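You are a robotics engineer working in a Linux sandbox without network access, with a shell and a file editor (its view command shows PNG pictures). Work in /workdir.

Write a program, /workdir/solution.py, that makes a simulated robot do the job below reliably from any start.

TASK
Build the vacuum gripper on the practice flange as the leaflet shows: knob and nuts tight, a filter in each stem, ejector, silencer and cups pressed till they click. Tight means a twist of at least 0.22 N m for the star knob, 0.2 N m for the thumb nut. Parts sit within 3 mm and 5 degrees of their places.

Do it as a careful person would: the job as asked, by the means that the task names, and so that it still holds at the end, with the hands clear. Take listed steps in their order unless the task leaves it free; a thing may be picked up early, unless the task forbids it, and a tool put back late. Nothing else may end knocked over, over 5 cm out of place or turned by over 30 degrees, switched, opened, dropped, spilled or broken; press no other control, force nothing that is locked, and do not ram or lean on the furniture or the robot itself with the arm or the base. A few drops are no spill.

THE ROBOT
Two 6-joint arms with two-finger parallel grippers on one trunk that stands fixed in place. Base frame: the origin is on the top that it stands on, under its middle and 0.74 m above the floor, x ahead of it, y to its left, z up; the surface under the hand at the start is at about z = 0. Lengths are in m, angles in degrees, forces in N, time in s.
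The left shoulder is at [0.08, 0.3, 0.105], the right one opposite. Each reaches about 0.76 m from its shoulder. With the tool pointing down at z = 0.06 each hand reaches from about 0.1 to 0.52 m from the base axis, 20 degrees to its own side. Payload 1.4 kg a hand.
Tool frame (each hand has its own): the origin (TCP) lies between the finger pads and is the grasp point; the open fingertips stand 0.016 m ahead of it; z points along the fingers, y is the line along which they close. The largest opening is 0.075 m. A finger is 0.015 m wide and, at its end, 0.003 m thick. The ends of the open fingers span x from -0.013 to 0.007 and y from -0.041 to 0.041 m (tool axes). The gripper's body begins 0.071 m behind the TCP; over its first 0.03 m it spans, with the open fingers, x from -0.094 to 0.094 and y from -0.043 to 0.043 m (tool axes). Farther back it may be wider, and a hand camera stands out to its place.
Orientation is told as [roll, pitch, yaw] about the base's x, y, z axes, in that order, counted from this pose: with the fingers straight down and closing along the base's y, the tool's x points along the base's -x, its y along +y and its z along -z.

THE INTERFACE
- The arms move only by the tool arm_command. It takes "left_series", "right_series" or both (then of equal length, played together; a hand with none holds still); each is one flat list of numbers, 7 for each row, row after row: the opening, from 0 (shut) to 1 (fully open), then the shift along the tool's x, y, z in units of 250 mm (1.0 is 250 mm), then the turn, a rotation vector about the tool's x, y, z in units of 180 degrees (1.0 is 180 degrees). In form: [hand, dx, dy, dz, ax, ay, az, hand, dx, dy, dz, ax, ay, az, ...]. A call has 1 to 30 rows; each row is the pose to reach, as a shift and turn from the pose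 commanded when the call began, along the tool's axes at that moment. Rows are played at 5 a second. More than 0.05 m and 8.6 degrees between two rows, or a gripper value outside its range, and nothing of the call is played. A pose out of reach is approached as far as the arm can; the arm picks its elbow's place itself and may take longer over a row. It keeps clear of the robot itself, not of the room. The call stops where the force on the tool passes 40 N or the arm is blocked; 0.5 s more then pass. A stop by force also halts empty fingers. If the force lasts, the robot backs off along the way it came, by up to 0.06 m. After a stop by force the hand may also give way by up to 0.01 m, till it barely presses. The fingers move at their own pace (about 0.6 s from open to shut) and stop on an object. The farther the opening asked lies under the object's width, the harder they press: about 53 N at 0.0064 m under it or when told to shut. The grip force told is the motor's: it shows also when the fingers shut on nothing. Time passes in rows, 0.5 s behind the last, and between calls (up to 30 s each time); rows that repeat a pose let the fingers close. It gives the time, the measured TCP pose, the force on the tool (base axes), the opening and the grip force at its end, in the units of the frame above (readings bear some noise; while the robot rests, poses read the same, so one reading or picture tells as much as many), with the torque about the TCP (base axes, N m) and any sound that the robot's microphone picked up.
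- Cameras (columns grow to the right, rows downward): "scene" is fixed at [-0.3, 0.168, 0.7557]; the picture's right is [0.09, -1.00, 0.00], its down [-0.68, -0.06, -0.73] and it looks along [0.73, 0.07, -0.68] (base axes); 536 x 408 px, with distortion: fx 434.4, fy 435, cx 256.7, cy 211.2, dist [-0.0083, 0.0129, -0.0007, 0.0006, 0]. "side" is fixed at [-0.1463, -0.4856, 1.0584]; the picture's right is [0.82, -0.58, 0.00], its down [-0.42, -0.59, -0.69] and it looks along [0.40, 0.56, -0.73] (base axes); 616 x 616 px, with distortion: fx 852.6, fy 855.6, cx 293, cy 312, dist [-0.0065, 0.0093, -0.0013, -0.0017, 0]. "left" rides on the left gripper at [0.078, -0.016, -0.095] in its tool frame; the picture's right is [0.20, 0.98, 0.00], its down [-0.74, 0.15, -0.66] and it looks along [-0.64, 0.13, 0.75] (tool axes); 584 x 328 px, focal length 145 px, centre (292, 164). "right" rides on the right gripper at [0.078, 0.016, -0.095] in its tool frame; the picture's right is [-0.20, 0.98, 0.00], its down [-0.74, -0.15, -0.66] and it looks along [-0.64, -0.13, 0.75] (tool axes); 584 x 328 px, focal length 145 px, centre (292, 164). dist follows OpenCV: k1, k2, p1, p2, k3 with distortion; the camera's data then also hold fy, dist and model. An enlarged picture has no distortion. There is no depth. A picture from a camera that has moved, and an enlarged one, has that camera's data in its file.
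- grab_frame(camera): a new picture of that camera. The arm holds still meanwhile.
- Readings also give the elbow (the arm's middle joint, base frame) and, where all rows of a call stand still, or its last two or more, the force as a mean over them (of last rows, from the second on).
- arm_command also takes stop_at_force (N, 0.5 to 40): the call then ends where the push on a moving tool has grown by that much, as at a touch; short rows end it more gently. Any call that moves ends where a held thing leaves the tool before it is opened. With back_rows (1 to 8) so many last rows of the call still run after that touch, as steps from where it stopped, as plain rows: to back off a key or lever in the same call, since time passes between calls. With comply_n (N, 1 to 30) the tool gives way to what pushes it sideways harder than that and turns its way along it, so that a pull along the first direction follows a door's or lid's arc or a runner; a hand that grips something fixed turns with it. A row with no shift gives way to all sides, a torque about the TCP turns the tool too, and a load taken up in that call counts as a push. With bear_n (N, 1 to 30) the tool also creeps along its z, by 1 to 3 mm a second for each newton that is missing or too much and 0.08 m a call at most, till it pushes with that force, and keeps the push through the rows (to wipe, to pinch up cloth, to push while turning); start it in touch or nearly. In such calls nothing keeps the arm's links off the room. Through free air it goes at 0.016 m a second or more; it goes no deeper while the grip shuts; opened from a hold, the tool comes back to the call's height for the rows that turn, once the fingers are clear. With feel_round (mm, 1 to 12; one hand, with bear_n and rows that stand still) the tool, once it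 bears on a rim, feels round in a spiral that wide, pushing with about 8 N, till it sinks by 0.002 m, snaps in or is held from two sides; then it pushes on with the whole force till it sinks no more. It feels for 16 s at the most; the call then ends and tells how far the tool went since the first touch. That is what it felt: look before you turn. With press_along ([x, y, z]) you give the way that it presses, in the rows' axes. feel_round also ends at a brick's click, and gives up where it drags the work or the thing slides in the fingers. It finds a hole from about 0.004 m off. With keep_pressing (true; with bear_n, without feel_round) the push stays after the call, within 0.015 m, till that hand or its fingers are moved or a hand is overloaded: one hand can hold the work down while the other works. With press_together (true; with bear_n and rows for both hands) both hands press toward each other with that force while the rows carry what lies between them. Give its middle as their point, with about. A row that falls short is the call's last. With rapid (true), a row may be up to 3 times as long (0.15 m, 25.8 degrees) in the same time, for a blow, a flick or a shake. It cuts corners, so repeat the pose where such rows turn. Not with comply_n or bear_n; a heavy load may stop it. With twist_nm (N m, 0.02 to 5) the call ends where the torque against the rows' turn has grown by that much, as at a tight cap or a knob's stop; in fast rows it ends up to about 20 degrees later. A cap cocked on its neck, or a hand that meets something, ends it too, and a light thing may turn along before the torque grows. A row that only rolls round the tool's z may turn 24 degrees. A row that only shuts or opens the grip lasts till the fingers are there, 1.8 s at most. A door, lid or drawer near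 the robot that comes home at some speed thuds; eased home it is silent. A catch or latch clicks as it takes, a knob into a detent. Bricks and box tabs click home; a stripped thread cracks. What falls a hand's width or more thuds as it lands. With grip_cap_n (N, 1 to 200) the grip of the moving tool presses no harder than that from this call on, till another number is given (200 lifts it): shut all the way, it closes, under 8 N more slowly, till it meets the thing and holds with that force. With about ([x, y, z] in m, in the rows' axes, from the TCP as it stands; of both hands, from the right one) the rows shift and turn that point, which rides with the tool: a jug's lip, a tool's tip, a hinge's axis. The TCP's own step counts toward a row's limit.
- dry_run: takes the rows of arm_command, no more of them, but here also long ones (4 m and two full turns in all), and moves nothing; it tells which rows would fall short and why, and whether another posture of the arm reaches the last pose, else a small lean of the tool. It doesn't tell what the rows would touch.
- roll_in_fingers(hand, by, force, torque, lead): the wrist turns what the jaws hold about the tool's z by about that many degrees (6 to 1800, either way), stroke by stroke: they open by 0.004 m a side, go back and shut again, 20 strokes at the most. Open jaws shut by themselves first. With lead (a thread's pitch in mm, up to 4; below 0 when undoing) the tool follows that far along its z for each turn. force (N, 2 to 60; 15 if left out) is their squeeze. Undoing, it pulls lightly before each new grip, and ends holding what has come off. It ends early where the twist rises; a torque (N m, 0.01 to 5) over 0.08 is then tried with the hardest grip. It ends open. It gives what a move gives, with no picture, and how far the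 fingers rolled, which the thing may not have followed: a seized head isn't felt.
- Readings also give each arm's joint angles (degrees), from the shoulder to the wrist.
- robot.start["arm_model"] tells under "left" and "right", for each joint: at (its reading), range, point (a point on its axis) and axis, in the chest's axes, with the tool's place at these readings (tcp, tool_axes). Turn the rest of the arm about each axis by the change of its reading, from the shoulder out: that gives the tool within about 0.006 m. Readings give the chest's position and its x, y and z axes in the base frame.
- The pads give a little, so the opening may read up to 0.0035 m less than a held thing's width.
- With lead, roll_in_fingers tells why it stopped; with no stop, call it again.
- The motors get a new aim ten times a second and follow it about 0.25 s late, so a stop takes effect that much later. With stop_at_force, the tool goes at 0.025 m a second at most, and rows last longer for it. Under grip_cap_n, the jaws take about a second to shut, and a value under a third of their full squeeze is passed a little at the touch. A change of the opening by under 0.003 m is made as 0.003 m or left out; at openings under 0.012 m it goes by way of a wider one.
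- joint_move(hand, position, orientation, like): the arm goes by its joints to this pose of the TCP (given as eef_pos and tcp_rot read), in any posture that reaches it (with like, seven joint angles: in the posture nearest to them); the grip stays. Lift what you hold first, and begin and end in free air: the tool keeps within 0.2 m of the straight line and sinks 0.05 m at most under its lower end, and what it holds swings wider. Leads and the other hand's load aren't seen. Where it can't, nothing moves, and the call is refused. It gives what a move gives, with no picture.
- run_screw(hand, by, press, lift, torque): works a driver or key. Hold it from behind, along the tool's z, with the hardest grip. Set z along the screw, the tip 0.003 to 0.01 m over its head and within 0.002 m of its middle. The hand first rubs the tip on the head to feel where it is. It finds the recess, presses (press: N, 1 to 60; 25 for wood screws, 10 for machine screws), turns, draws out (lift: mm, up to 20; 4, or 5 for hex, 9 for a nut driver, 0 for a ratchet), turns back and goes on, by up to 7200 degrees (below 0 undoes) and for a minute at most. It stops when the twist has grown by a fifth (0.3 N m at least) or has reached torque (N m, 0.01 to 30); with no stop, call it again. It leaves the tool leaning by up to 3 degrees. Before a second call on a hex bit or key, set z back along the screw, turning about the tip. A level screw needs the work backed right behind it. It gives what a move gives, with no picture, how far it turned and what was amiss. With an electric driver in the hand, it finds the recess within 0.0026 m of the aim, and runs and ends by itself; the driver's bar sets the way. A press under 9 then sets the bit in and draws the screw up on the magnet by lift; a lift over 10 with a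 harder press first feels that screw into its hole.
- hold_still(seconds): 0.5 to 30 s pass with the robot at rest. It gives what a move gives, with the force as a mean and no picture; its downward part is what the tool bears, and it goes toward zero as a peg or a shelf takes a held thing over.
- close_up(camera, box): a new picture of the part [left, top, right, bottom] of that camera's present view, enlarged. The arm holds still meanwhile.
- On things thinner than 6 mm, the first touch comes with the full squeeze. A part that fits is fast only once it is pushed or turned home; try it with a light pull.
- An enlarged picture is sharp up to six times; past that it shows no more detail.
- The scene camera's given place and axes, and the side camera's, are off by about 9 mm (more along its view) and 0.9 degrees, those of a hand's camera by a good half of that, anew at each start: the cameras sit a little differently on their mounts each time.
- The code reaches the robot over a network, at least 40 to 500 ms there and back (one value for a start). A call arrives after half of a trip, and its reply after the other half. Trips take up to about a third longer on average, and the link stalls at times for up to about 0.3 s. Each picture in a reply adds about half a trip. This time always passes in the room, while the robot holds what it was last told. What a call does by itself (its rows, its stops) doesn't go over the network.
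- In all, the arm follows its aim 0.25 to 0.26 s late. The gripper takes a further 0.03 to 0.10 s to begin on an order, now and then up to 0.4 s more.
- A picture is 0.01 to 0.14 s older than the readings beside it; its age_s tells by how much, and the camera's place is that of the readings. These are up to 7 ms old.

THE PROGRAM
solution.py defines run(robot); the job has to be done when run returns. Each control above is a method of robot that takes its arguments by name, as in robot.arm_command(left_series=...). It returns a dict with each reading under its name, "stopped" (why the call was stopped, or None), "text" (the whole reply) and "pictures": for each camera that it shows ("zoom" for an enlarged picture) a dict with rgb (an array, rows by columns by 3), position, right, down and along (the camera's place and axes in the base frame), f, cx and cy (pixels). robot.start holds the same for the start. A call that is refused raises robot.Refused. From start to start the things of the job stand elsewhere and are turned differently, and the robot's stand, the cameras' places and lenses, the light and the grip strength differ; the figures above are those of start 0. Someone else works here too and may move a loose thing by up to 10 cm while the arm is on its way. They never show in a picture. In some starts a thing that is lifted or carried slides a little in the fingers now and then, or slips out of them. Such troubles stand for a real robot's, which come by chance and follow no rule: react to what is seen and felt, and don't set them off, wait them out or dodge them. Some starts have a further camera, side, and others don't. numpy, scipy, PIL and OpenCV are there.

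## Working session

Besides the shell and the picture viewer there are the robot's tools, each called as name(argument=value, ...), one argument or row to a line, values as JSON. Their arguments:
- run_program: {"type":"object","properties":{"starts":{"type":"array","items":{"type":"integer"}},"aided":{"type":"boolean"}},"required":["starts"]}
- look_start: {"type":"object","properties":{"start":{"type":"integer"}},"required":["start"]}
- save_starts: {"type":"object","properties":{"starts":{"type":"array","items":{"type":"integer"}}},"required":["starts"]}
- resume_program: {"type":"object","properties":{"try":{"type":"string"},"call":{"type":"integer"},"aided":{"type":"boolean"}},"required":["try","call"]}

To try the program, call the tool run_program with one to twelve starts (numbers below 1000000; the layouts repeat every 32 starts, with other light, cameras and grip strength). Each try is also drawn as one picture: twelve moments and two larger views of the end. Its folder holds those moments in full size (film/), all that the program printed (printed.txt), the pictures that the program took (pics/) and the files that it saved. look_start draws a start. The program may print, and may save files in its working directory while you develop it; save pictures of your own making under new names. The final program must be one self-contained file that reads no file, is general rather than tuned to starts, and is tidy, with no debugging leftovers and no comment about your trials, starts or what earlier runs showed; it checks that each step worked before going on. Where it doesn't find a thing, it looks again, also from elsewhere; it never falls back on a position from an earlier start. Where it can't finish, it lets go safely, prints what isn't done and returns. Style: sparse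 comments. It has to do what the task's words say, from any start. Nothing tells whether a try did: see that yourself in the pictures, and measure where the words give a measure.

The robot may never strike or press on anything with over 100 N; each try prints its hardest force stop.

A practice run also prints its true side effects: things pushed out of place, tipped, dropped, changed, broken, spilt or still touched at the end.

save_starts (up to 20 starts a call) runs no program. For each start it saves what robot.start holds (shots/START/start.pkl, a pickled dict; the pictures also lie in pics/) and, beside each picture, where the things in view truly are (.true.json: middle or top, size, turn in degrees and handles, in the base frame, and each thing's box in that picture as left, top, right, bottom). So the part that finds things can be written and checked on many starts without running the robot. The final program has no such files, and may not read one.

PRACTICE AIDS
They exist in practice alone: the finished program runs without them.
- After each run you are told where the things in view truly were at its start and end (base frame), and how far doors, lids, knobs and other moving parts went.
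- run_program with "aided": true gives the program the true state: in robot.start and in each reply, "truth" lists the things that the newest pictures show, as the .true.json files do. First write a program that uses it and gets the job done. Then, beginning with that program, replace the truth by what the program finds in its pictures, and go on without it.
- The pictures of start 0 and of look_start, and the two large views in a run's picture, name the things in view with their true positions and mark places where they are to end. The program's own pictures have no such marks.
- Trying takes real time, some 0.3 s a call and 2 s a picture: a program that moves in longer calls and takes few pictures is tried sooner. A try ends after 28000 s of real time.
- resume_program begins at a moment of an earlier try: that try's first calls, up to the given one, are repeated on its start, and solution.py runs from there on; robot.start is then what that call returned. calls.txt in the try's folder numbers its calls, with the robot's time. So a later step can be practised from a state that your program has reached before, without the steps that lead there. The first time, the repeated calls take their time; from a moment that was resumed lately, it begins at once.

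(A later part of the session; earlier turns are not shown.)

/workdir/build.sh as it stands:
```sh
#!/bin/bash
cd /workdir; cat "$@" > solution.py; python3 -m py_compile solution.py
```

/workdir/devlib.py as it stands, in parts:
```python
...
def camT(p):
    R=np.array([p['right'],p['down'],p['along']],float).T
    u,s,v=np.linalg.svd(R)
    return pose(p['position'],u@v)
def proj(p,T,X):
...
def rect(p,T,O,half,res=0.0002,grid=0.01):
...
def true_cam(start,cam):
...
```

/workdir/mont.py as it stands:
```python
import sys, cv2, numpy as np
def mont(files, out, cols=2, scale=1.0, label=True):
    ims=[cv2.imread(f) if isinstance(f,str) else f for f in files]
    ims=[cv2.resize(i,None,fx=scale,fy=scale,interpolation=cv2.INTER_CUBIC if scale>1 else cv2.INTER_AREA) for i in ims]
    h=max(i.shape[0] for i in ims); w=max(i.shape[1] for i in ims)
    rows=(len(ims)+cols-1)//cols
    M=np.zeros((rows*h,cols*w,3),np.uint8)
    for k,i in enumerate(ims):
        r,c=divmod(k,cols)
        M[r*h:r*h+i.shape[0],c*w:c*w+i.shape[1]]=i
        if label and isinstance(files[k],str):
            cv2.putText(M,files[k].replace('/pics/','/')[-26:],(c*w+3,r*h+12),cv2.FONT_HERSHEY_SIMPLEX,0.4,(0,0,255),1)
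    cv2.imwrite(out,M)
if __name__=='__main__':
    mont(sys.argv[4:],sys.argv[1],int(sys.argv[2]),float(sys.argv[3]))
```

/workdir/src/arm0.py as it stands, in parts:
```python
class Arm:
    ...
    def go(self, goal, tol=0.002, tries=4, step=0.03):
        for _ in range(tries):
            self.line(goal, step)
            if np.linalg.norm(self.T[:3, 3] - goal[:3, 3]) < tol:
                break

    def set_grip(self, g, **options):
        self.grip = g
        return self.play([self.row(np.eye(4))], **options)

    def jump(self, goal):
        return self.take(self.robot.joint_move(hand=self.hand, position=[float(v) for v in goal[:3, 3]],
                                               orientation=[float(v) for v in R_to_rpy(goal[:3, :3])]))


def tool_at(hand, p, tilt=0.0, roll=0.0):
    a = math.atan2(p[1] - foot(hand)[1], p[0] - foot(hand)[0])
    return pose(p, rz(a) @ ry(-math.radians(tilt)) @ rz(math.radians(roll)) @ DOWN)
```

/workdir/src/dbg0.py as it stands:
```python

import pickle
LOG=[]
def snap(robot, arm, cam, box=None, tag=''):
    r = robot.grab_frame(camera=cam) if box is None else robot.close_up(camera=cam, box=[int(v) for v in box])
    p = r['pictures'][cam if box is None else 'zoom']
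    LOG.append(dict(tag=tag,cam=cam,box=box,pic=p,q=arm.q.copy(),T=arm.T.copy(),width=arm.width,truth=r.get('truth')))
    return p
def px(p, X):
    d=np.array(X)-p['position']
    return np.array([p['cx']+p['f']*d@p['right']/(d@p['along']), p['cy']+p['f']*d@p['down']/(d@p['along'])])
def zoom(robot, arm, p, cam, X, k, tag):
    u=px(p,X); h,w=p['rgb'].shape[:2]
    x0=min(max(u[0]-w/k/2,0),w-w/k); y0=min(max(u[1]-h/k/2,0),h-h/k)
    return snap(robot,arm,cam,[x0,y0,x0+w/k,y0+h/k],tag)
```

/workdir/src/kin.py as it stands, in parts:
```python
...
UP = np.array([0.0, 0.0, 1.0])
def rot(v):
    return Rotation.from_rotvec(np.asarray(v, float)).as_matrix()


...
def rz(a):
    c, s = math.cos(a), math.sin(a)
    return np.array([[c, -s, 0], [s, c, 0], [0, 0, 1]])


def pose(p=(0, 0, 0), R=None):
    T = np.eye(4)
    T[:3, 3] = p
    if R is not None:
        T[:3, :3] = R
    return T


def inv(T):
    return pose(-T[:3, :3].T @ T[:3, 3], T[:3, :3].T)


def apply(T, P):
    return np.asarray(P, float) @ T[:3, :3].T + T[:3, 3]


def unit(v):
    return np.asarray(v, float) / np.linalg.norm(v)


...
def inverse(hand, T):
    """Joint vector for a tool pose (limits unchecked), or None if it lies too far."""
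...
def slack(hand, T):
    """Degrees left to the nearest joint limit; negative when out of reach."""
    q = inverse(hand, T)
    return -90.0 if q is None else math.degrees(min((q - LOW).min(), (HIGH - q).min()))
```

View /workdir/v/a.png

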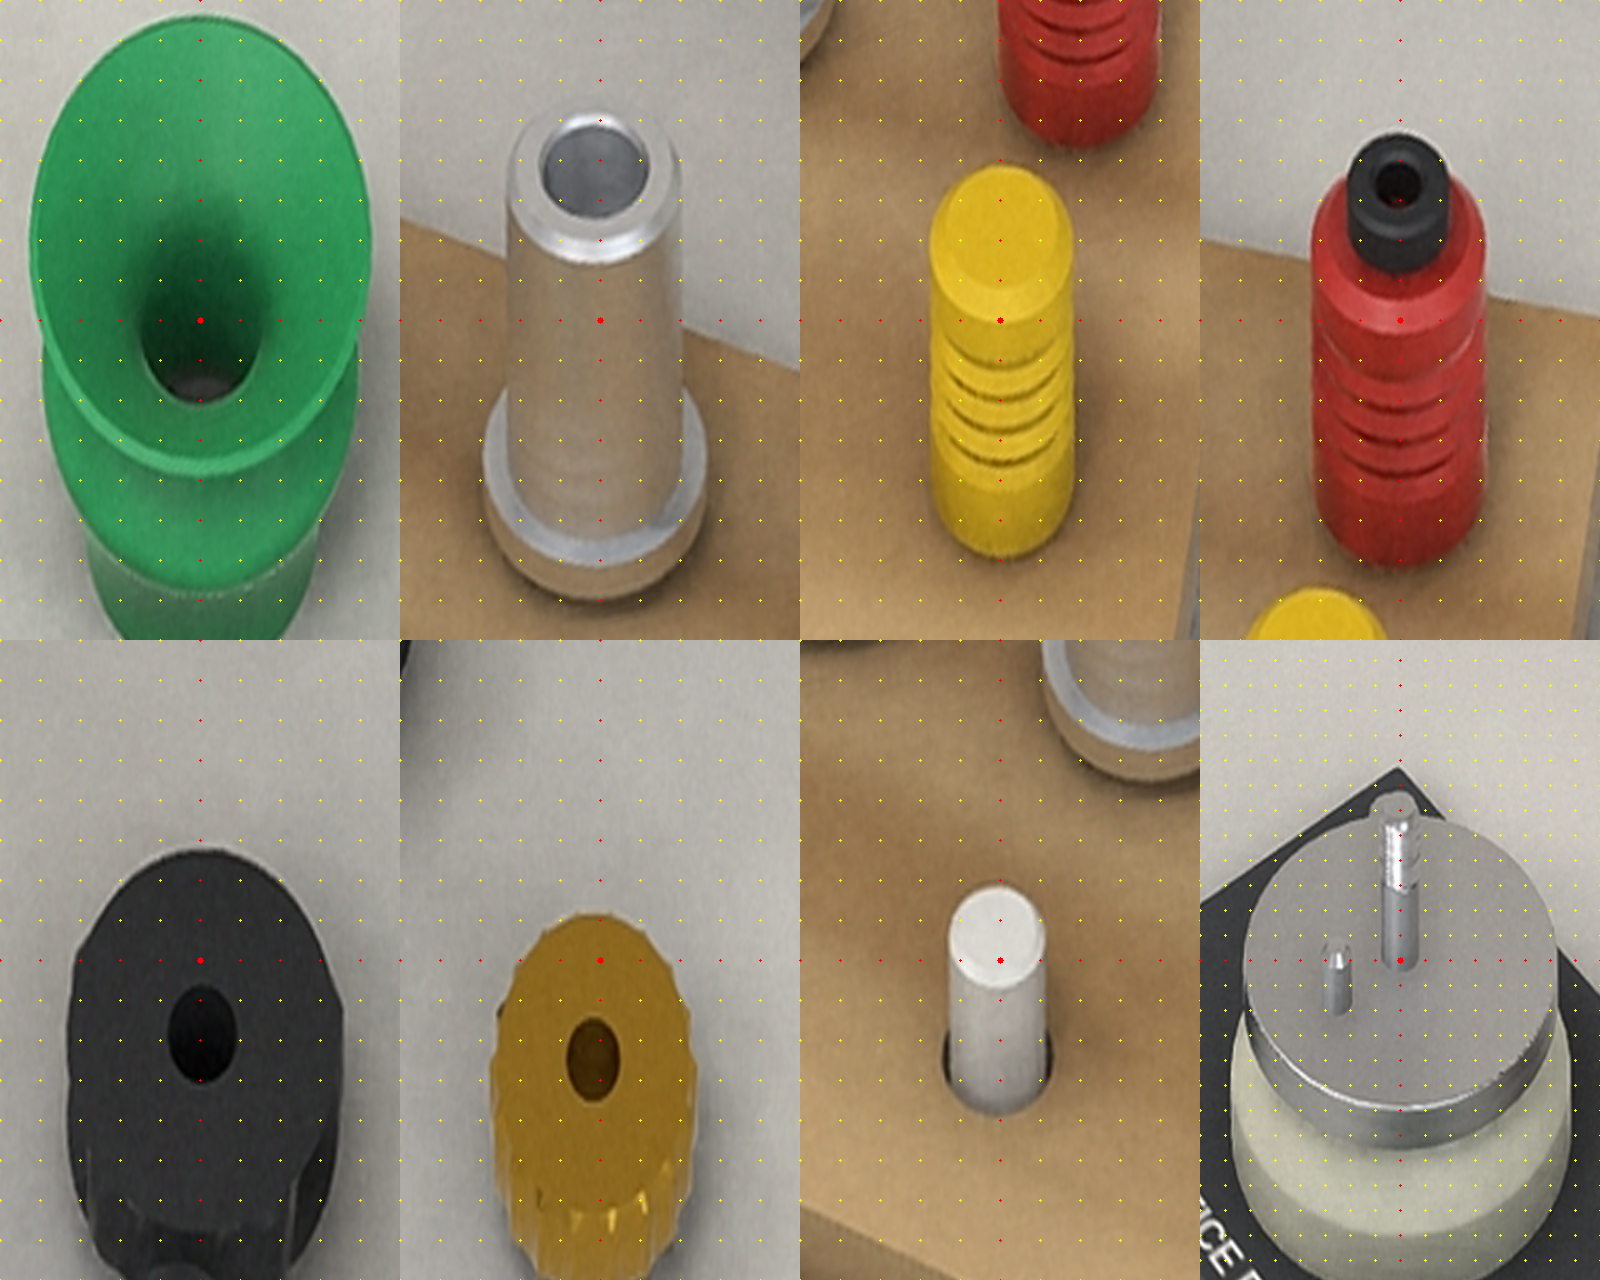

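```bash
cd /workdir; cat > src/shapes.py <<'E'


# ---------------------------------------------------------------- shapes of the parts (mm in, metres kept)

MM = 0.001
STEP = 1.6 * MM


def circle(x, y, z, r, step=STEP):
    a = np.linspace(0, 2 * math.pi, max(20, int(2 * math.pi * r / step)), endpoint=False)
    c, s = np.cos(a), np.sin(a)
    return np.stack([x + r * c, y + r * s, z + 0 * a], 1), np.stack([-s, c, 0 * a], 1)


def segment(a, b, step=STEP):
    a, b = np.asarray(a, float), np.asarray(b, float)
    n = max(1, int(np.linalg.norm(b - a) / step))
    return a + np.outer((np.arange(n) + 0.5) / n, b - a), np.tile(unit(b - a), (n, 1))


def joined(curves):
    return tuple(np.concatenate(column) for column in zip(*curves))


class Round:
    """An upright turned piece, given as (radius, height) pairs from below."""

    def __init__(self, cue, profile, at=(0, 0)):
        self.cue = cue
        self.r, self.z = np.array(profile, float).T * MM
        self.x, self.y = np.array(at, float) * MM
        self.z0, self.z1 = self.z[0], self.z[-1]
        self.centre = np.array([self.x, self.y, (self.z0 + self.z1) / 2])
        self.size = math.hypot(self.r.max(), (self.z1 - self.z0) / 2)
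        self.rims = [circle(self.x, self.y, z, r) for r, z in zip(self.r, self.z)]

    def inside(self, P):
        return np.hypot(P[..., 0] - self.x, P[..., 1] - self.y) < np.interp(P[..., 2], self.z, self.r)

    def edges(self, eye):
        curves = list(self.rims)
        away, bearing = math.hypot(eye[0] - self.x, eye[1] - self.y), math.atan2(eye[1] - self.y, eye[0] - self.x)
        for r0, z0, r1, z1 in zip(self.r, self.z, self.r[1:], self.z[1:]):
            reach = r0 + (r1 - r0) * (eye[2] - z0) / (z1 - z0)
            if z1 - z0 > 2.5 * MM and abs(reach) < away:
                for sign in (-1, 1):
                    a = bearing + sign * math.acos(reach / away)
                    c, s = math.cos(a), math.sin(a)
                    curves.append(segment([self.x + r0 * c, self.y + r0 * s, z0], [self.x + r1 * c, self.y + r1 * s, z1]))
        return joined(curves)


class Slab:
    """A level plate with rounded corners."""

    def __init__(self, cue, length, width, z0, z1, corner=0.0, at=(0, 0), step=2.5):
        self.cue = cue
        self.half = np.array([length, width]) * MM / 2
        self.z0, self.z1, self.corner = z0 * MM, z1 * MM, corner * MM
        self.centre = np.array([*at, (z0 + z1) / 2]) * MM
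        self.size = math.hypot(*self.half, (self.z1 - self.z0) / 2)
        (a, b), (c, d) = self.half, self.half - self.corner
        curves = []
        for z in (self.z0, self.z1):
            for s in (-1, 1):
                curves += [segment([-c, s * b, z], [c, s * b, z], step * MM), segment([s * a, -d, z], [s * a, d, z], step * MM)]
            if corner > 2:
                P, T = circle(0, 0, z, self.corner)
                curves.append((P + np.sign(P) * [c, d, 0], T))
        P, T = joined(curves)
        self.outline = P + [*self.centre[:2], 0], T

    def inside(self, P):
        d = np.maximum(np.abs(P[..., :2] - self.centre[:2]) - self.half + self.corner, 0)
        return np.hypot(d[..., 0], d[..., 1]) <= self.corner

    def edges(self, eye):
        return self.outline


class Shape:
    """Solid pieces, and marks: level circles (cue of their inside, x, y, z, radius)."""

    def __init__(self, solids, marks=()):
        self.solids = solids
        self.marks = []
        for cue, *place in marks:
            x, y, z, r = np.array(place, float) * MM
            P, T = circle(x, y, z, r)
            self.marks.append((cue, P, T, np.cross(T, UP)))


CORNERS = [(i, j) for i in (-1, 1) for j in (-1, 1)]
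STEM_AT, STUD_AT, PORT_AT = (87, 50), 87, 45
FLANGE_TOP, FRAME_THICK, COLLAR, KEEPER_THICK, TRAY_TOP, REST_TOP = 40, 16, 4, 8, 14, 12

# Each part's origin is the middle of the face that it rests on once built in.
SHAPES = {
    'flange': Shape(
        [Slab('dark', 130, 100, 0, 6), Round('light', [(34, 6), (34, 17), (28, 30)]),
         Round('any', [(31.5, 32), (31.5, 40)]), Round('any', [(4, 40), (4, 69), (3, 70)]),
         Round('any', [(3, 40), (3, 50), (1.5, 52)], (0, -16))],
        [('light', 54 * i, 39 * j, 7, 4.6) for i, j in CORNERS]),
    'frame': Shape(
        [Slab('blue', 150, 48, 0, 16)] + [Slab('blue', 34, 136, 0, 16, 7, (s * STUD_AT, 0)) for s in (-1, 1)]
        + [Round('any', [(3, 16), (3, 39), (2, 40)], (s * STUD_AT, 0)) for s in (-1, 1)],
        [('hole', i * STEM_AT[0], j * STEM_AT[1], 16, 8.3) for i, j in CORNERS]
        + [('yellow', -PORT_AT, 0, 16.1, 13), ('red', PORT_AT, 0, 16.1, 15), ('hole', 0, 0, 16, 4.3), ('hole', 0, -16, 16, 3.4)]),
    'keeper': Shape([Slab('dark', 34, 136, 0, 8, 6)], [('any', 0, s * STEM_AT[1], 8, 11.4) for s in (-1, 1)] + [('hole', 0, 0, 8, 3.5)]),
    'rest': Shape([Slab('wood', 112, 10, 0, 12, 0, (0, s * 28)) for s in (-1, 1)]),
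    'tray': Shape([Slab('wood', 240, 100, 0, 14, step=4)]),
    'stem': Shape([Round(None, [(8, -10), (8, 0)]), Round('any', [(14, 0), (14, 4)]), Round('any', [(11, 4), (11, 38.5), (9.5, 40)])],
                  [('hole', 0, 0, 39.5, 6.6), ('any', 0, 0, 4, 14)]),
    'filter': Shape([Round('white', [(6, 0), (6, 23), (5, 24)])]),
    'silencer': Shape([Round(None, [(5, -10), (5, 0)]), Round('yellow', [(9, 0), (9, 30), (7, 32)])]),
    'ejector': Shape([Round(None, [(7, -10), (7, 0)]), Round('red', [(11, 0), (11, 30), (9, 32)]), Round('dark', [(6.5, 32), (6.5, 38)])]),
    'knob': Shape([Round('dark', [(17.2, 0), (17.2, 16)])], [('hole', 0, 0, 16, 4.2)]),
    'nut': Shape([Round('yellow', [(12.5, 0), (12.5, 13)])], [('hole', 0, 0, 13, 3.3)]),
    'cup': Shape([Round('green', [(14.5, 0), (14.5, 12), (19.5, 18.5), (14, 25), (21, 34), (21, 35)])]),
}
E
cat > src/vision.py <<'E'


# ---------------------------------------------------------------- fitting shapes to pictures

# Weights on red, green and blue under which a thing reads higher than what lies around it.
CUES = {'blue': (-1, 0, 1), 'green': (-0.5, 1, -0.5), 'yellow': (0.5, 0.5, -1), 'wood': (1.2, 0, -1.2), 'red': (1, -1, 0),
        'dark': (-0.33, -0.33, -0.33), 'hole': (-0.4, -0.4, -0.6), 'light': (0.33, 0.33, 0.33), 'white': (0, 0, 1),
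        'any': (0.33, 0.33, 0.33)}
CUE_NAMES = list(CUES)
ANY = CUE_NAMES.index('any')


class Thing:
    def __init__(self, kind, T):
        self.kind, self.T, self.shape = kind, T, SHAPES[kind]

    @property
    def p(self):
        return self.T[:3, 3]

    @property
    def yaw(self):
        return math.atan2(self.T[1, 0], self.T[0, 0])


def table_white(rgb):
    px = rgb.reshape(-1, 3)[::7].astype(float)
    level = px.mean(1)
    px = px[(np.ptp(px, axis=1) < 0.25 * level) & (level > 0.55 * np.percentile(level, 90))]
    return np.median(px, axis=0)


class View:
    def __init__(self, picture, white=None):
        self.rgb = picture['rgb']
        self.h, self.w = self.rgb.shape[:2]
        self.f = np.array([picture['f'], picture.get('fy') or picture['f']], float)
        self.c = np.array([picture['cx'], picture['cy']], float) - 0.5
        dist = picture.get('dist')
        if dist is not None and np.any(dist):
            K = np.array([[self.f[0], 0, self.c[0]], [0, self.f[1], self.c[1]], [0, 0, 1]])
            self.rgb = cv2.undistort(self.rgb, K, np.array(dist, float))
        u, _, v = np.linalg.svd(np.array([picture['right'], picture['down'], picture['along']], float).T)
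        self.T = pose(picture['position'], u @ v)
        self.white = table_white(self.rgb) if white is None else white
        self.image = (self.rgb / self.white).astype(np.float32)
        self.blocked = np.zeros((self.h, self.w), bool)
        self.slopes = {}

    def pixels(self, C):
        return C[..., :2] / np.maximum(C[..., 2:], 1e-3) * self.f + self.c

    def project(self, P):
        return self.pixels(apply(inv(self.T), P))

    def rays(self, uv):
        d = (np.asarray(uv, float) - self.c) / self.f
        return np.concatenate([d, np.ones_like(d[..., :1])], -1) @ self.T[:3, :3].T

    def on_level(self, uv, z):
        d = self.rays(uv)
        return self.T[:3, 3] + d * ((z - self.T[2, 3]) / np.minimum(d[..., 2:], -1e-3))

    def free(self, uv, margin=2):
        u, v = uv[..., 0], uv[..., 1]
        ok = (u > margin) & (v > margin) & (u < self.w - 1 - margin) & (v < self.h - 1 - margin)
        return ok & ~self.blocked[np.clip(v, 0, self.h - 1).astype(int), np.clip(u, 0, self.w - 1).astype(int)]

    def slope(self, cue, blur):
        """Gradient of a cue, scaled so that a sharp step reads as its height."""
        if (cue, blur) not in self.slopes:
            g = cv2.GaussianBlur(self.image @ np.float32(CUES[CUE_NAMES[cue]]), (0, 0), blur)
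            k = 2.5 * math.hypot(blur, 1.0) / 8
            self.slopes[cue, blur] = np.dstack([cv2.Sobel(g, -1, 1, 0), cv2.Sobel(g, -1, 0, 1)]) * k
        return self.slopes[cue, blur]

    def falls(self, uv, normal, cues, blur):
        """How much each sample's cue falls along its normal; uv is samples by trials by 2."""
        out = np.zeros(uv.shape[:2], np.float32)
        for cue in np.unique(cues):
            pick = cues == cue
            g = cv2.remap(self.slope(cue, blur), uv[pick].astype(np.float32), None, cv2.INTER_LINEAR)
            n = normal[pick][:, None, :].astype(np.float32)
            along = -(g[..., 0] * n[..., 0] + g[..., 1] * n[..., 1])
            across = np.abs(g[..., 0] * n[..., 1] - g[..., 1] * n[..., 0])
            out[pick] = np.maximum((np.abs(along) if cue == ANY else along) - 0.7 * across, 0)
        return out


def first_hits(things, eye, dirs):
    """For rays eye + t * dirs: t of the first solid met, and a number for its thing and cue."""
    depth, owner = np.full(len(dirs), np.inf), np.full(len(dirs), -1)
    steps = np.linspace(0.002, 0.998, 24)
    for k, thing in enumerate(things):
        back = inv(thing.T)
        e, D = apply(back, eye), dirs @ back[:3, :3].T
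        dd = (D * D).sum(1)
        for solid in thing.shape.solids:
            mid = D @ (solid.centre - e) / dd
            half = solid.size ** 2 - ((e + D * mid[:, None] - solid.centre) ** 2).sum(1)
            near = np.flatnonzero((half > 0) & (mid > 0))
            if not len(near):
                continue
            d, half, mid = D[near], np.sqrt(half[near] / dd[near]), mid[near]
            dz = np.where(np.abs(d[:, 2]) < 1e-6, 1e-6, d[:, 2])
            ta, tb = (solid.z0 - e[2]) / dz, (solid.z1 - e[2]) / dz
            lo, hi = np.maximum(np.minimum(ta, tb), mid - half), np.minimum(np.maximum(ta, tb), mid + half)
            t = lo[:, None] + (hi - lo)[:, None] * steps
            t = np.where(solid.inside(e + d[:, None] * t[..., None]) & (hi > lo)[:, None], t, np.inf).min(1)
            nearer = t < depth[near]
            depth[near[nearer]] = t[nearer]
            owner[near[nearer]] = 16 * k + (CUE_NAMES.index(solid.cue) if solid.cue else 15)
    return depth, owner


def visible_edges(view, thing, scene, most=500):
    """The thing's edges that the view shows: points in its own frame, outward normals in the picture, cues."""
    things = [thing] + [t for t in scene if t is not thing]
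    eye, to_camera = view.T[:3, 3], inv(view.T) @ thing.T
    own_eye = apply(inv(thing.T), eye)
    parts = [(s.cue, *s.edges(own_eye), None) for s in thing.shape.solids if s.cue] + thing.shape.marks
    P, T = joined([p[1:3] for p in parts])
    cues = np.concatenate([np.full(len(p[1]), CUE_NAMES.index(p[0])) for p in parts])
    out = np.concatenate([np.zeros_like(p[1]) if p[3] is None else p[3] for p in parts])
    C = apply(to_camera, P)
    uv = view.pixels(C)
    keep = (C[:, 2] > 0.02) & view.free(uv) & (apply(thing.T, P)[:, 2] > -0.002)
    P, T, cues, out, C, uv = (a[keep] for a in (P, T, cues, out, C, uv))
    if not len(P):
        return P, uv, cues
    along = view.pixels(apply(to_camera, P + 1e-4 * T)) - uv
    normal = along[:, ::-1] * [1, -1] / (np.linalg.norm(along, axis=1, keepdims=True) + 1e-9)
    side = normal * (0.45 * MM * view.f[0] / C[:, 2:])
    depth, owner = first_hits(things, eye, view.rays(np.concatenate([uv - side, uv + side])))
    depth, owner = depth.reshape(2, -1), owner.reshape(2, -1)
    is_mark = out.any(1)
    mine = owner == cues
    grain = 5 * MM * C[:, 2] / np.linalg.norm(C, axis=1)
    behind = np.where(mine[0], depth[1], depth[0]) > C[:, 2] - 0.3 * grain
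    front = np.where(mine[0], depth[0], depth[1]) > C[:, 2] - 2 * grain
    alike = np.where(mine[0], owner[1], owner[0])
    outline = (mine[0] != mine[1]) & behind & front & ((alike < 0) | (alike % 16 != cues) | (cues == ANY))
    keep = np.where(is_mark, (depth.min(0) > C[:, 2] - 0.5 * grain) & (own_eye[2] > P[:, 2]), outline)
    outward = ((view.pixels(apply(to_camera, P + 1e-4 * out)) - uv) * normal).sum(1) > 0
    normal = normal * np.where(np.where(is_mark, outward, mine[0]), 1, -1)[:, None]
    keep = np.flatnonzero(keep)
    if len(keep) > most:
        keep = keep[np.linspace(0, len(keep) - 1, most).astype(int)]
    return P[keep], normal[keep], cues[keep]


def pixel_motion(view, P):
    """Pixels of world points and their change with the points' places."""
    C = apply(inv(view.T), P)
    A = np.zeros((len(P), 2, 3))
    A[:, 0, 0], A[:, 1, 1] = view.f[0] / C[:, 2], view.f[1] / C[:, 2]
    A[:, :, 2] = -view.f * C[:, :2] / C[:, 2:] ** 2
    return view.pixels(C), A @ view.T[:3, :3].T


def twist_motion(A, arms):
    return np.concatenate([A, np.cross(arms[:, None, :], A)], 2)


def nudged(T, x, pivot=None):
    """A pose shifted by x[:3] and turned by x[3:] about the pivot, both in base axes."""
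    pivot = T[:3, 3] if pivot is None else pivot
    R = rot(x[3:6])
    return pose(pivot + x[:3] + R @ (T[:3, 3] - pivot), R @ T[:3, :3])


def strength(fall):
    fall = np.maximum(fall - 0.02, 0)
    return fall / (fall + 0.08)


def search(view, uv, normal, cues, J, trials=1500):
    """The change x (unit normal prior) whose pixel shifts J x put the most samples on edges."""
    rng = np.random.default_rng(0)
    if len(uv) > 260:
        pick = np.linspace(0, len(uv) - 1, 260).astype(int)
        uv, normal, cues, J = uv[pick], normal[pick], cues[pick], J[pick]
    _, gain, axes = np.linalg.svd(J.reshape(-1, J.shape[2]) / math.sqrt(len(J)), full_matrices=False)
    X = rng.normal(size=(trials, len(gain))) * np.where(np.arange(len(gain)) < 2, 1.3, 0.8) @ axes
    X[0] = 0
    blur = min([b for b in (1, 1.5, 2, 3, 4, 6) if b > gain[0] / 8] + [8])
    while True:
        moved = uv[:, None] + np.moveaxis(J @ X.T, 2, 1)
        score = strength(view.falls(moved, normal, cues, blur)).mean(0) - 0.004 * (X * X).sum(1)
        best = X[np.argsort(-score)[:12]]
        if blur == 1 and len(X) < trials:
            return best[0]
        scatter = np.minimum(1.0 * blur / np.maximum(gain, 1e-6), 0.5)
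        X = np.repeat(best, 40, 0) + (rng.normal(size=(480, len(gain))) * scatter) @ axes
        X[::40] = best
        blur = max([b for b in (1.5, 2, 3, 4, 6) if b < 0.7 * blur] + [1])


def settle(view, uv, normal, cues, J, x, reach=5):
    """Robust least squares from the change x (from the samples' places) on; gives residuals and weights."""
    offsets = np.arange(-reach, reach + 0.01, 0.5)
    fall = view.falls(uv[:, None] + normal[:, None] * offsets[:, None], normal, cues, 1)
    a, b, c = fall[:, :-2], fall[:, 1:-1], fall[:, 2:]
    peak = np.where((b >= a) & (b > c) & (b > 0.35 * fall.max(1, keepdims=True)), strength(b), 0)
    where = offsets[1:-1] + 0.25 * (a - c) / np.minimum(a - 2 * b + c, -1e-6)
    N = (normal[:, :, None] * J).sum(1)
    share = min(1.0, 60 / len(uv))
    step = np.zeros(len(x))
    rows = np.arange(len(uv))
    for width in (2.5, 2.0, 1.5, 1.2, 1.0, 1.0):
        like = peak / (1 + ((where - (N @ step)[:, None]) / width) ** 2) ** 2
        k = like.argmax(1)
        weight, target = like[rows, k], np.where(like[rows, k] > 0, where[rows, k], 0)
        H = N.T @ (N * (weight * share / 0.5 ** 2)[:, None]) + np.eye(len(x))
        step = np.linalg.solve(H, N.T @ (weight * share / 0.5 ** 2 * target) - x)
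    found = (peak[rows, k] > 0.25) & (np.abs(target - N @ step) < 1.5)
    return x + step, np.linalg.inv(H), found, target


class Fit:
    """Moves the camera and the things, each within its spread (6 by n: shift and turn), till the edges agree."""

    def __init__(self, view, spreads, scene=(), camera=None, wide=True):
        self.view, self.things = view, list(spreads)
        self.scene = self.things + [t for t in scene if t not in spreads]
        blocks = [np.zeros((6, 0)) if s is None else s for s in [camera] + list(spreads.values())]
        ends = np.cumsum([b.shape[1] for b in blocks])
        self.blocks = [(b, slice(e - b.shape[1], e)) for b, e in zip(blocks, ends)]
        self.starts = [view.T] + [t.T for t in self.things]
        self.x, self.cov = np.zeros(ends[-1]), np.eye(ends[-1])
        self.support = {t: 0.0 for t in self.things}
        self.count = {t: 0 for t in self.things}
        for turn in range(3):
            if turn < 2:
                self.edges = [visible_edges(view, t, self.scene) for t in self.things]
            uv, normal, cues, J, whose = self.samples()
            if len(uv) < 8:
                return
            if turn == 0 and wide:
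                self.place(search(view, uv, normal, cues, J))
                continue
            x, self.cov, found, _ = settle(view, uv, normal, cues, J, self.x)
            self.place(x)
        self.found = found
        for k, t in enumerate(self.things):
            self.count[t] = int((whose == k).sum())
            self.support[t] = float(found[whose == k].mean()) if self.count[t] else 0.0

    def place(self, x):
        self.x = x
        for holder, start, (spread, part) in zip([self.view] + self.things, self.starts, self.blocks):
            holder.T = nudged(start, spread @ x[part])

    def samples(self):
        out = []
        for k, (thing, (P, normal, cues)) in enumerate(zip(self.things, self.edges)):
            P = apply(thing.T, P)
            uv, A = pixel_motion(self.view, P)
            J = np.zeros((len(P), 2, len(self.x)))
            for (spread, part), pivot, sign in ((self.blocks[0], self.view.T[:3, 3], -1), (self.blocks[k + 1], thing.p, 1)):
                J[:, :, part] = sign * twist_motion(A, P - pivot) @ spread
            out.append((uv, normal, cues, J, np.full(len(P), k)))
        return joined(out)


def spread(xy=0.0, z=0.0, tilt=0.0, yaw=0.0):
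    """Spread of a pose, from mm and degrees."""
    s = np.array([xy * MM, xy * MM, z * MM, *np.radians([tilt, tilt, yaw])])
    return np.diag(s)[:, s > 0]
E
cat >> devlib.py <<'E'
def load(*names):
    g={}
    exec(compile(''.join(open(f'/workdir/src/{n}.py').read() for n in names),'/workdir/_all.py','exec'),g)
    open('/workdir/_all.py','w').write(''.join(open(f'/workdir/src/{n}.py').read() for n in names))
    return g
def draw(fit,scale=2,crop=None):
    v=fit.view; im=cv2.resize(v.rgb[:,:,::-1].copy(),None,fx=scale,fy=scale,interpolation=cv2.INTER_CUBIC)
    uv,normal,cues,J,whose=fit.samples(); found=getattr(fit,'found',np.zeros(len(uv),bool))
    for u,f in zip(uv,found):
        cv2.circle(im,tuple(int(x) for x in np.round(((u+0.5)*scale-0.5)*16)),12,(0,255,255) if f else (255,0,255),-1,cv2.LINE_AA,4)
    if crop and len(uv):
        c=((uv.min(0)+uv.max(0))/2*scale).astype(int); x0=max(0,min(c[0]-crop[0]//2,im.shape[1]-crop[0])); y0=max(0,min(c[1]-crop[1]//2,im.shape[0]-crop[1]))
        im=im[y0:y0+crop[1],x0:x0+crop[0]]
    return im
E
cat > world0.py <<'E'
from devlib import *
globals().update(load('kin','shapes','vision'))
def lv(x,y,z,yaw=0): return pose([x,y,z],rz(np.radians(yaw)))
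def world0():
    W={'frame':Thing('frame',lv(0.612,0.511,0,-167)),'flange':Thing('flange',lv(0.451,0.260,0,-135)),'k1':Thing('keeper',lv(0.754,0.437,0.012,-47)),'k2':Thing('keeper',lv(0.803,0.384,0.012,-47)),
     'rest':Thing('rest',lv(0.7785,0.4105,0,-47)),'knob':Thing('knob',lv(0.214,0.264,0)),'nut':Thing('nut',lv(0.1735,0.217,0))}
    for i,c in enumerate([(0.334,0.231),(0.301,0.128),(0.226,0.064),(0.169,-0.046)]): W[f'cup{i}']=Thing('cup',lv(*c,0))
    tr=lv(0.3885,0.038,0,-120); W['tray']=Thing('tray',tr)
    for i in range(4):
        W[f'stem{i}']=Thing('stem',tr@lv(-0.096+0.048*i,0.025,0.014)); W[f'filter{i}']=Thing('filter',tr@lv(-0.096+0.048*i,-0.025,0.004))
    W['sil']=Thing('silencer',tr@lv(0.096,-0.025,0.014)); W['ej']=Thing('ejector',tr@lv(0.096,0.025,0.014))
    return W
E
cat > t.py <<'E'
from world0 import *
import time
L=pickle.load(open('runs/006_start0/log.pkl','rb'))
W=world0()
T,x,e=true_cam(0,'side'); white=table_white(pickle.load(open('shots/0/start.pkl','rb'))['pictures']['side']['rgb'])
ims=[]
for i,names in [(2,['flange']),(3,['frame']),(4,['k1','k2','rest']),(5,['tray','stem0','stem1','stem2','filter0','filter1','filter2']),(6,['tray','sil','ej','stem3','filter3']),(7,['cup1','cup2']),(8,['knob','nut'])]:
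    v=View(L[i]['pic'],white); v.T=T
    t=time.time()
    for n in names:
        f=Fit(v,{W[n]:spread(2,0,0,1)},W.values())
    f=Fit(v,{W[n]:spread(1,0,0,1) for n in names},W.values(),wide=False)
    print(i,round(time.time()-t,2),[(n,W[n].p.round(4).tolist(),round(np.degrees(W[n].yaw),1),round(f.support[W[n]],2)) for n in names])
    ims.append(draw(f,1))
mont(ims[:6],'v/a.png',3,1)
pickle.dump({n:t.T for n,t in W.items()},open('w0.pkl','wb'))
E
rm -f v/*.png; python3 t.py
```

```text
2 0.15 [('flange', [0.4518, 0.2609, 0.0], np.float64(-135.2), 0.66)]
3 0.13 [('frame', [0.6123, 0.51, 0.0], np.float64(-166.7), 0.95)]
4 0.13 [('k1', [0.7539, 0.437, 0.012], np.float64(-47.6), 0.9), ('k2', [0.8023, 0.3842, 0.012], np.float64(-47.5), 0.86), ('rest', [0.7765, 0.4115, 0.0], np.float64(-47.5), 0.46)]
5 0.15 [('tray', [0.3867, 0.0372, 0.0], np.float64(-119.7), 0.64), ('stem0', [0.4574, 0.1094, 0.014], np.float64(-119.8), 0.84), ('stem1', [0.4337, 0.0678, 0.014], np.float64(-120.0), 0.88), ('stem2', [0.41, 0.0263, 0.014], np.float64(-119.9), 0.85), ('filter0', [0.4142, 0.134, 0.004], np.float64(-120.0), 0.95), ('filter1', [0.3904, 0.0924, 0.004], np.float64(-120.0), 0.95), ('filter2', [0.3667, 0.0508, 0.004], np.float64(-120.0), 0.92)]
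6 0.14 [('tray', [0.389, 0.039, 0.0], np.float64(-119.7), 0.6), ('sil', [0.3192, -0.0323, 0.014], np.float64(-119.9), 0.79), ('ej', [0.3617, -0.0575, 0.014], np.float64(-119.8), 0.7), ('stem3', [0.3863, -0.0152, 0.014], np.float64(-119.8), 0.83), ('filter3', [0.343, 0.0093, 0.004], np.float64(-120.0), 0.92)]
7 0.05 [('cup1', [0.301, 0.1278, 0.0], np.float64(-0.2), 0.83), ('cup2', [0.2267, 0.0641, 0.0], np.float64(-0.2), 0.78)]
8 0.04 [('knob', [0.215, 0.2635, 0.0], np.float64(0.0), 0.79), ('nut', [0.1734, 0.2191, 0.0], np.float64(0.0), 0.54)]
```

View /workdir/v/a.png

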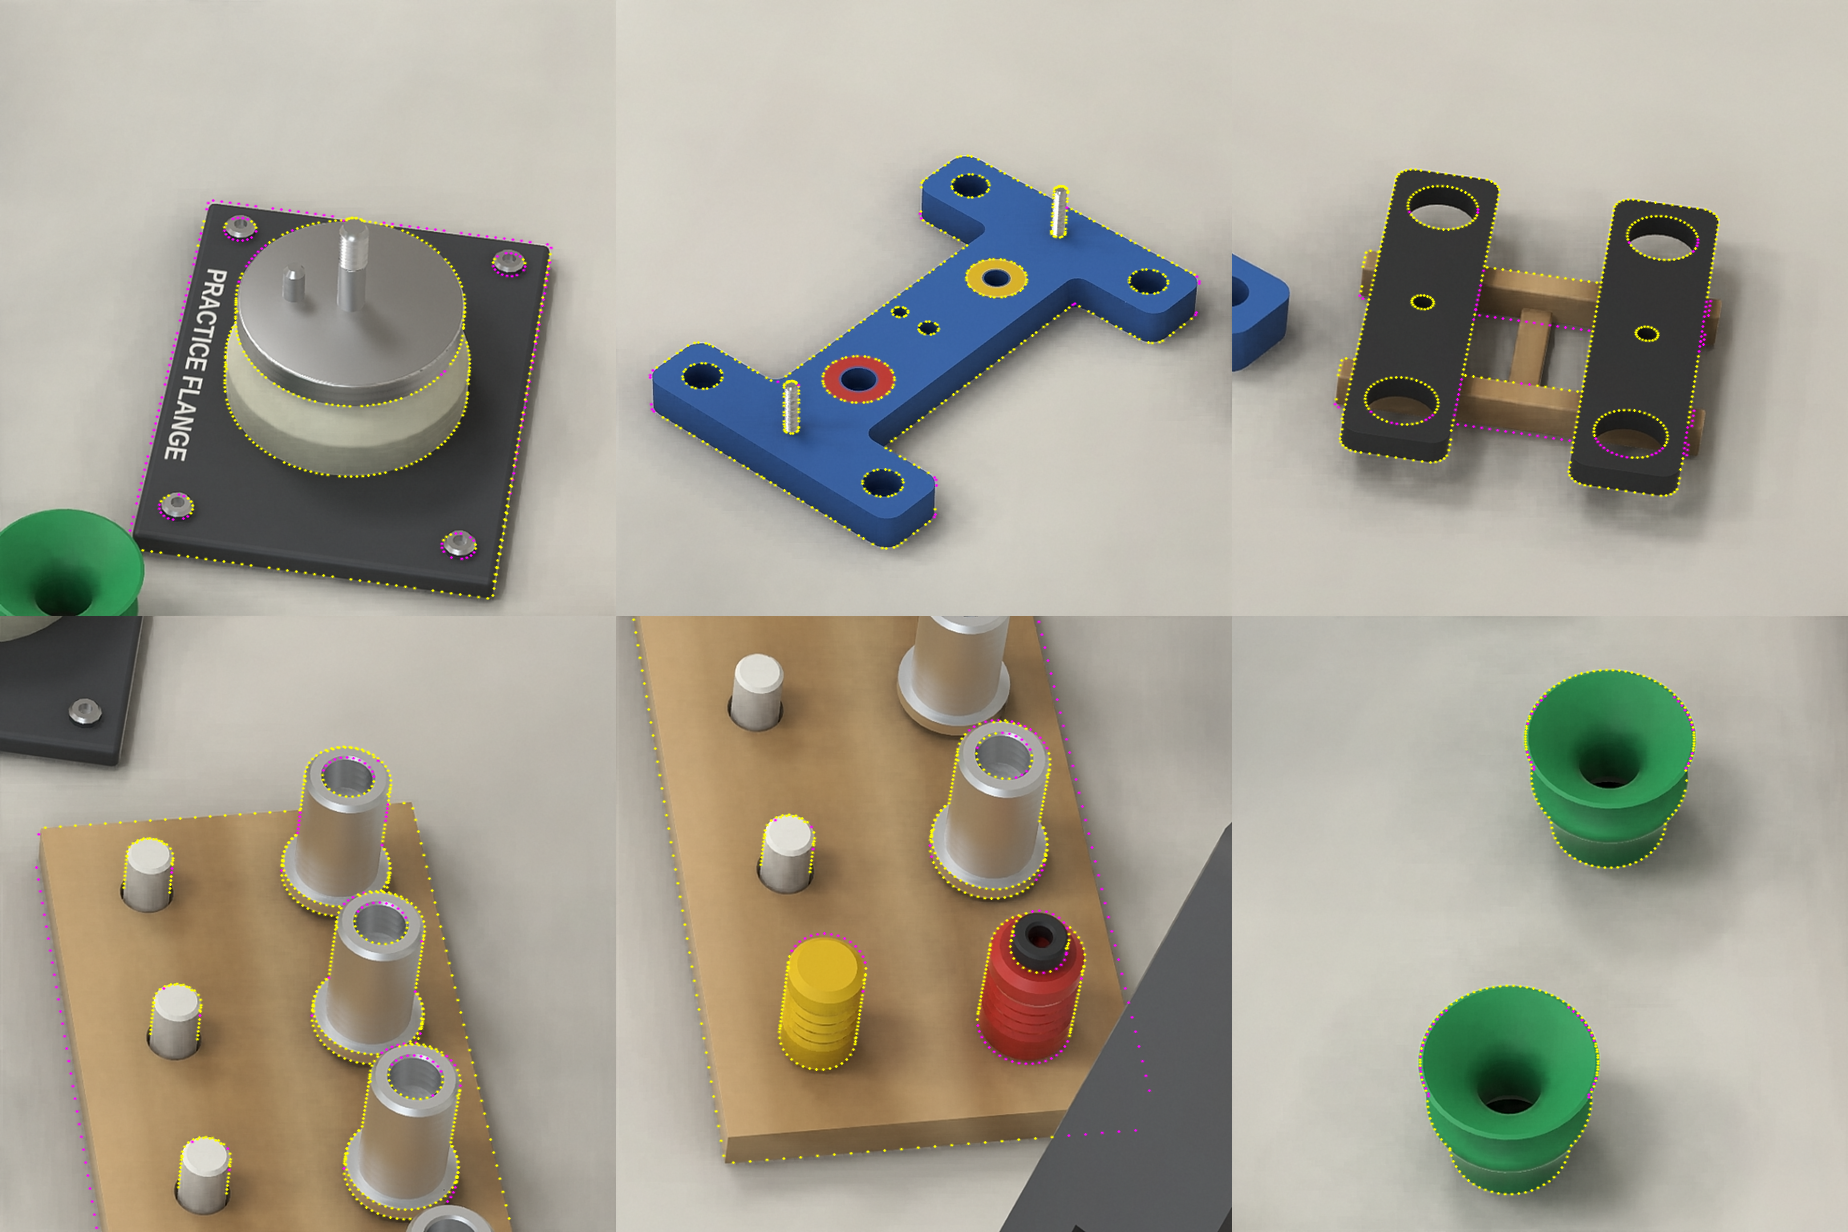

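```bash
cd /workdir; cat > src/t3.py <<'E'
def run(robot):
    L=Arm(robot,'left')
    S=robot.start['pictures']
    L.go(tool_at('left',(0.36,0.3,0.2),30,0))
    for name,p in (('xz',(0.42,0.25,0.16)),('yz',(0.42,0.25,0.16))):
        d=unit(np.array(p)-S['side']['position'])
        best=None
        for sgn in (1,-1):
          for a in np.radians(np.arange(0,360,5)):
            e1=unit(np.cross(d,UP)); e2=np.cross(d,e1); z=np.cos(a)*e1+np.sin(a)*e2
            R=np.array([np.cross(sgn*d,z),sgn*d,z]).T if name=='xz' else np.array([sgn*d,np.cross(z,sgn*d),z]).T
            T=pose(p,R); s=slack('left',T)
            if z[2]<-0.1 and (best is None or s>best[0]): best=(s,T)
        print(name,best[0],np.degrees(inverse('left',best[1])))
        L.jump(best[1])
        for g in (1.0,0.0):
            L.set_grip(g); zoom(robot,L,S['side'],'side',apply(L.T,[-0.02,0,-0.04]),4.5,name)
    L.jump(tool_at('left',(0.3,0.45,0.12),0,0))
    for g in (1.0,0.75,0.5,0.25,0.0):
        L.set_grip(g); snap(robot,L,'left',[195,100,390,210],'fingers'); snap(robot,L,'left',tag='wide')
    pickle.dump(LOG,open('log.pkl','wb'))
E
./build.sh src/kin.py src/arm0.py src/dbg0.py src/t3.py
```

```text
(no output)
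```

run_program(
  starts=[0],
)

```text
start 0: the program ran to its end; ended at 19 s after 27 calls; force stops 0; side effects: none; picture: runs/007_start0/film.png
truly, at the start (base frame, m): gripper frame middle [0.612, 0.511, 0.02], turned -167.0 degrees; cup stem middle [0.458, 0.109, 0.029], turned -120.0 degrees; filter middle [0.414, 0.134, 0.016], turned -120.0 degrees; cup stem middle [0.434, 0.067, 0.029], turned -120.0 degrees; filter middle [0.39, 0.092, 0.016], turned -120.0 degrees; cup stem middle [0.41, 0.026, 0.029], turned -120.0 degrees; filter middle [0.367, 0.05, 0.016], turned -120.0 degrees; cup stem middle [0.386, -0.016, 0.029], turned -120.0 degrees; filter middle [0.343, 0.009, 0.016], turned -120.0 degrees; keeper plate middle [0.754, 0.437, 0.016], turned -47.0 degrees; keeper plate middle [0.803, 0.384, 0.016], turned -47.0 degrees; star knob middle [0.214, 0.264, 0.008], turned -124.0 degrees; suction cup middle [0.334, 0.231, 0.018], turned -146.0 degrees; suction cup middle [0.301, 0.128, 0.018], turned -155.0 degrees; suction cup middle [0.226, 0.064, 0.018], turned -155.0 degrees; suction cup middle [0.169, -0.046, 0.018], turned -143.0 degrees
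truly, at the end (base frame, m): gripper frame middle [0.612, 0.511, 0.02], turned -167.0 degrees; cup stem middle [0.458, 0.109, 0.029], turned -120.0 degrees; filter middle [0.414, 0.134, 0.016], turned -120.0 degrees; cup stem middle [0.434, 0.067, 0.029], turned -120.0 degrees; filter middle [0.39, 0.092, 0.016], turned -120.0 degrees; cup stem middle [0.41, 0.026, 0.029], turned -120.0 degrees; filter middle [0.367, 0.05, 0.016], turned -120.0 degrees; cup stem middle [0.386, -0.016, 0.029], turned -120.0 degrees; filter middle [0.343, 0.009, 0.016], turned -120.0 degrees; keeper plate middle [0.754, 0.437, 0.016], turned -47.0 degrees; keeper plate middle [0.803, 0.384, 0.016], turned -47.0 degrees; star knob middle [0.214, 0.264, 0.008], turned -124.0 degrees; suction cup middle [0.334, 0.231, 0.018], turned -146.0 degrees; suction cup middle [0.301, 0.128, 0.018], turned -155.0 degrees; suction cup middle [0.226, 0.064, 0.018], turned -155.0 degrees; suction cup middle [0.169, -0.046, 0.018], turned -143.0 degrees
xz 26.58694611090562 [ 17.67101008  -5.04938017 141.65006339 -31.48408548 -61.41305389
  31.15567513]
yz 27.88625492557545 [ 11.3850077  -17.74093133 147.11374507 -18.90217953 -57.87251979
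 -62.48939897]
```

```bash
cd /workdir; rm -f v/*.png; cat > t.py <<'E'
from devlib import *
f=sorted(glob.glob('runs/*_start0/log.pkl'))[-1]; print(f)
L=pickle.load(open(f,'rb'))
T,x,e=true_cam(0,'side')
ims=[]
for l in L[:4]:
    if l['tag']=='xz': O=l['T']@pose([-0.02,0,-0.04],np.array([[1,0,0],[0,0,1],[0,-1,0]]).T)
    else: O=l['T']@pose([0,0,-0.04],np.array([[0,1,0],[0,0,1],[1,0,0]]).T)
    ims.append(rect(l['pic'],T,O,(0.08,0.07),0.0002))
mont(ims,'v/a.png',2,1)
E
python3 t.py
```

```text
runs/007_start0/log.pkl
```

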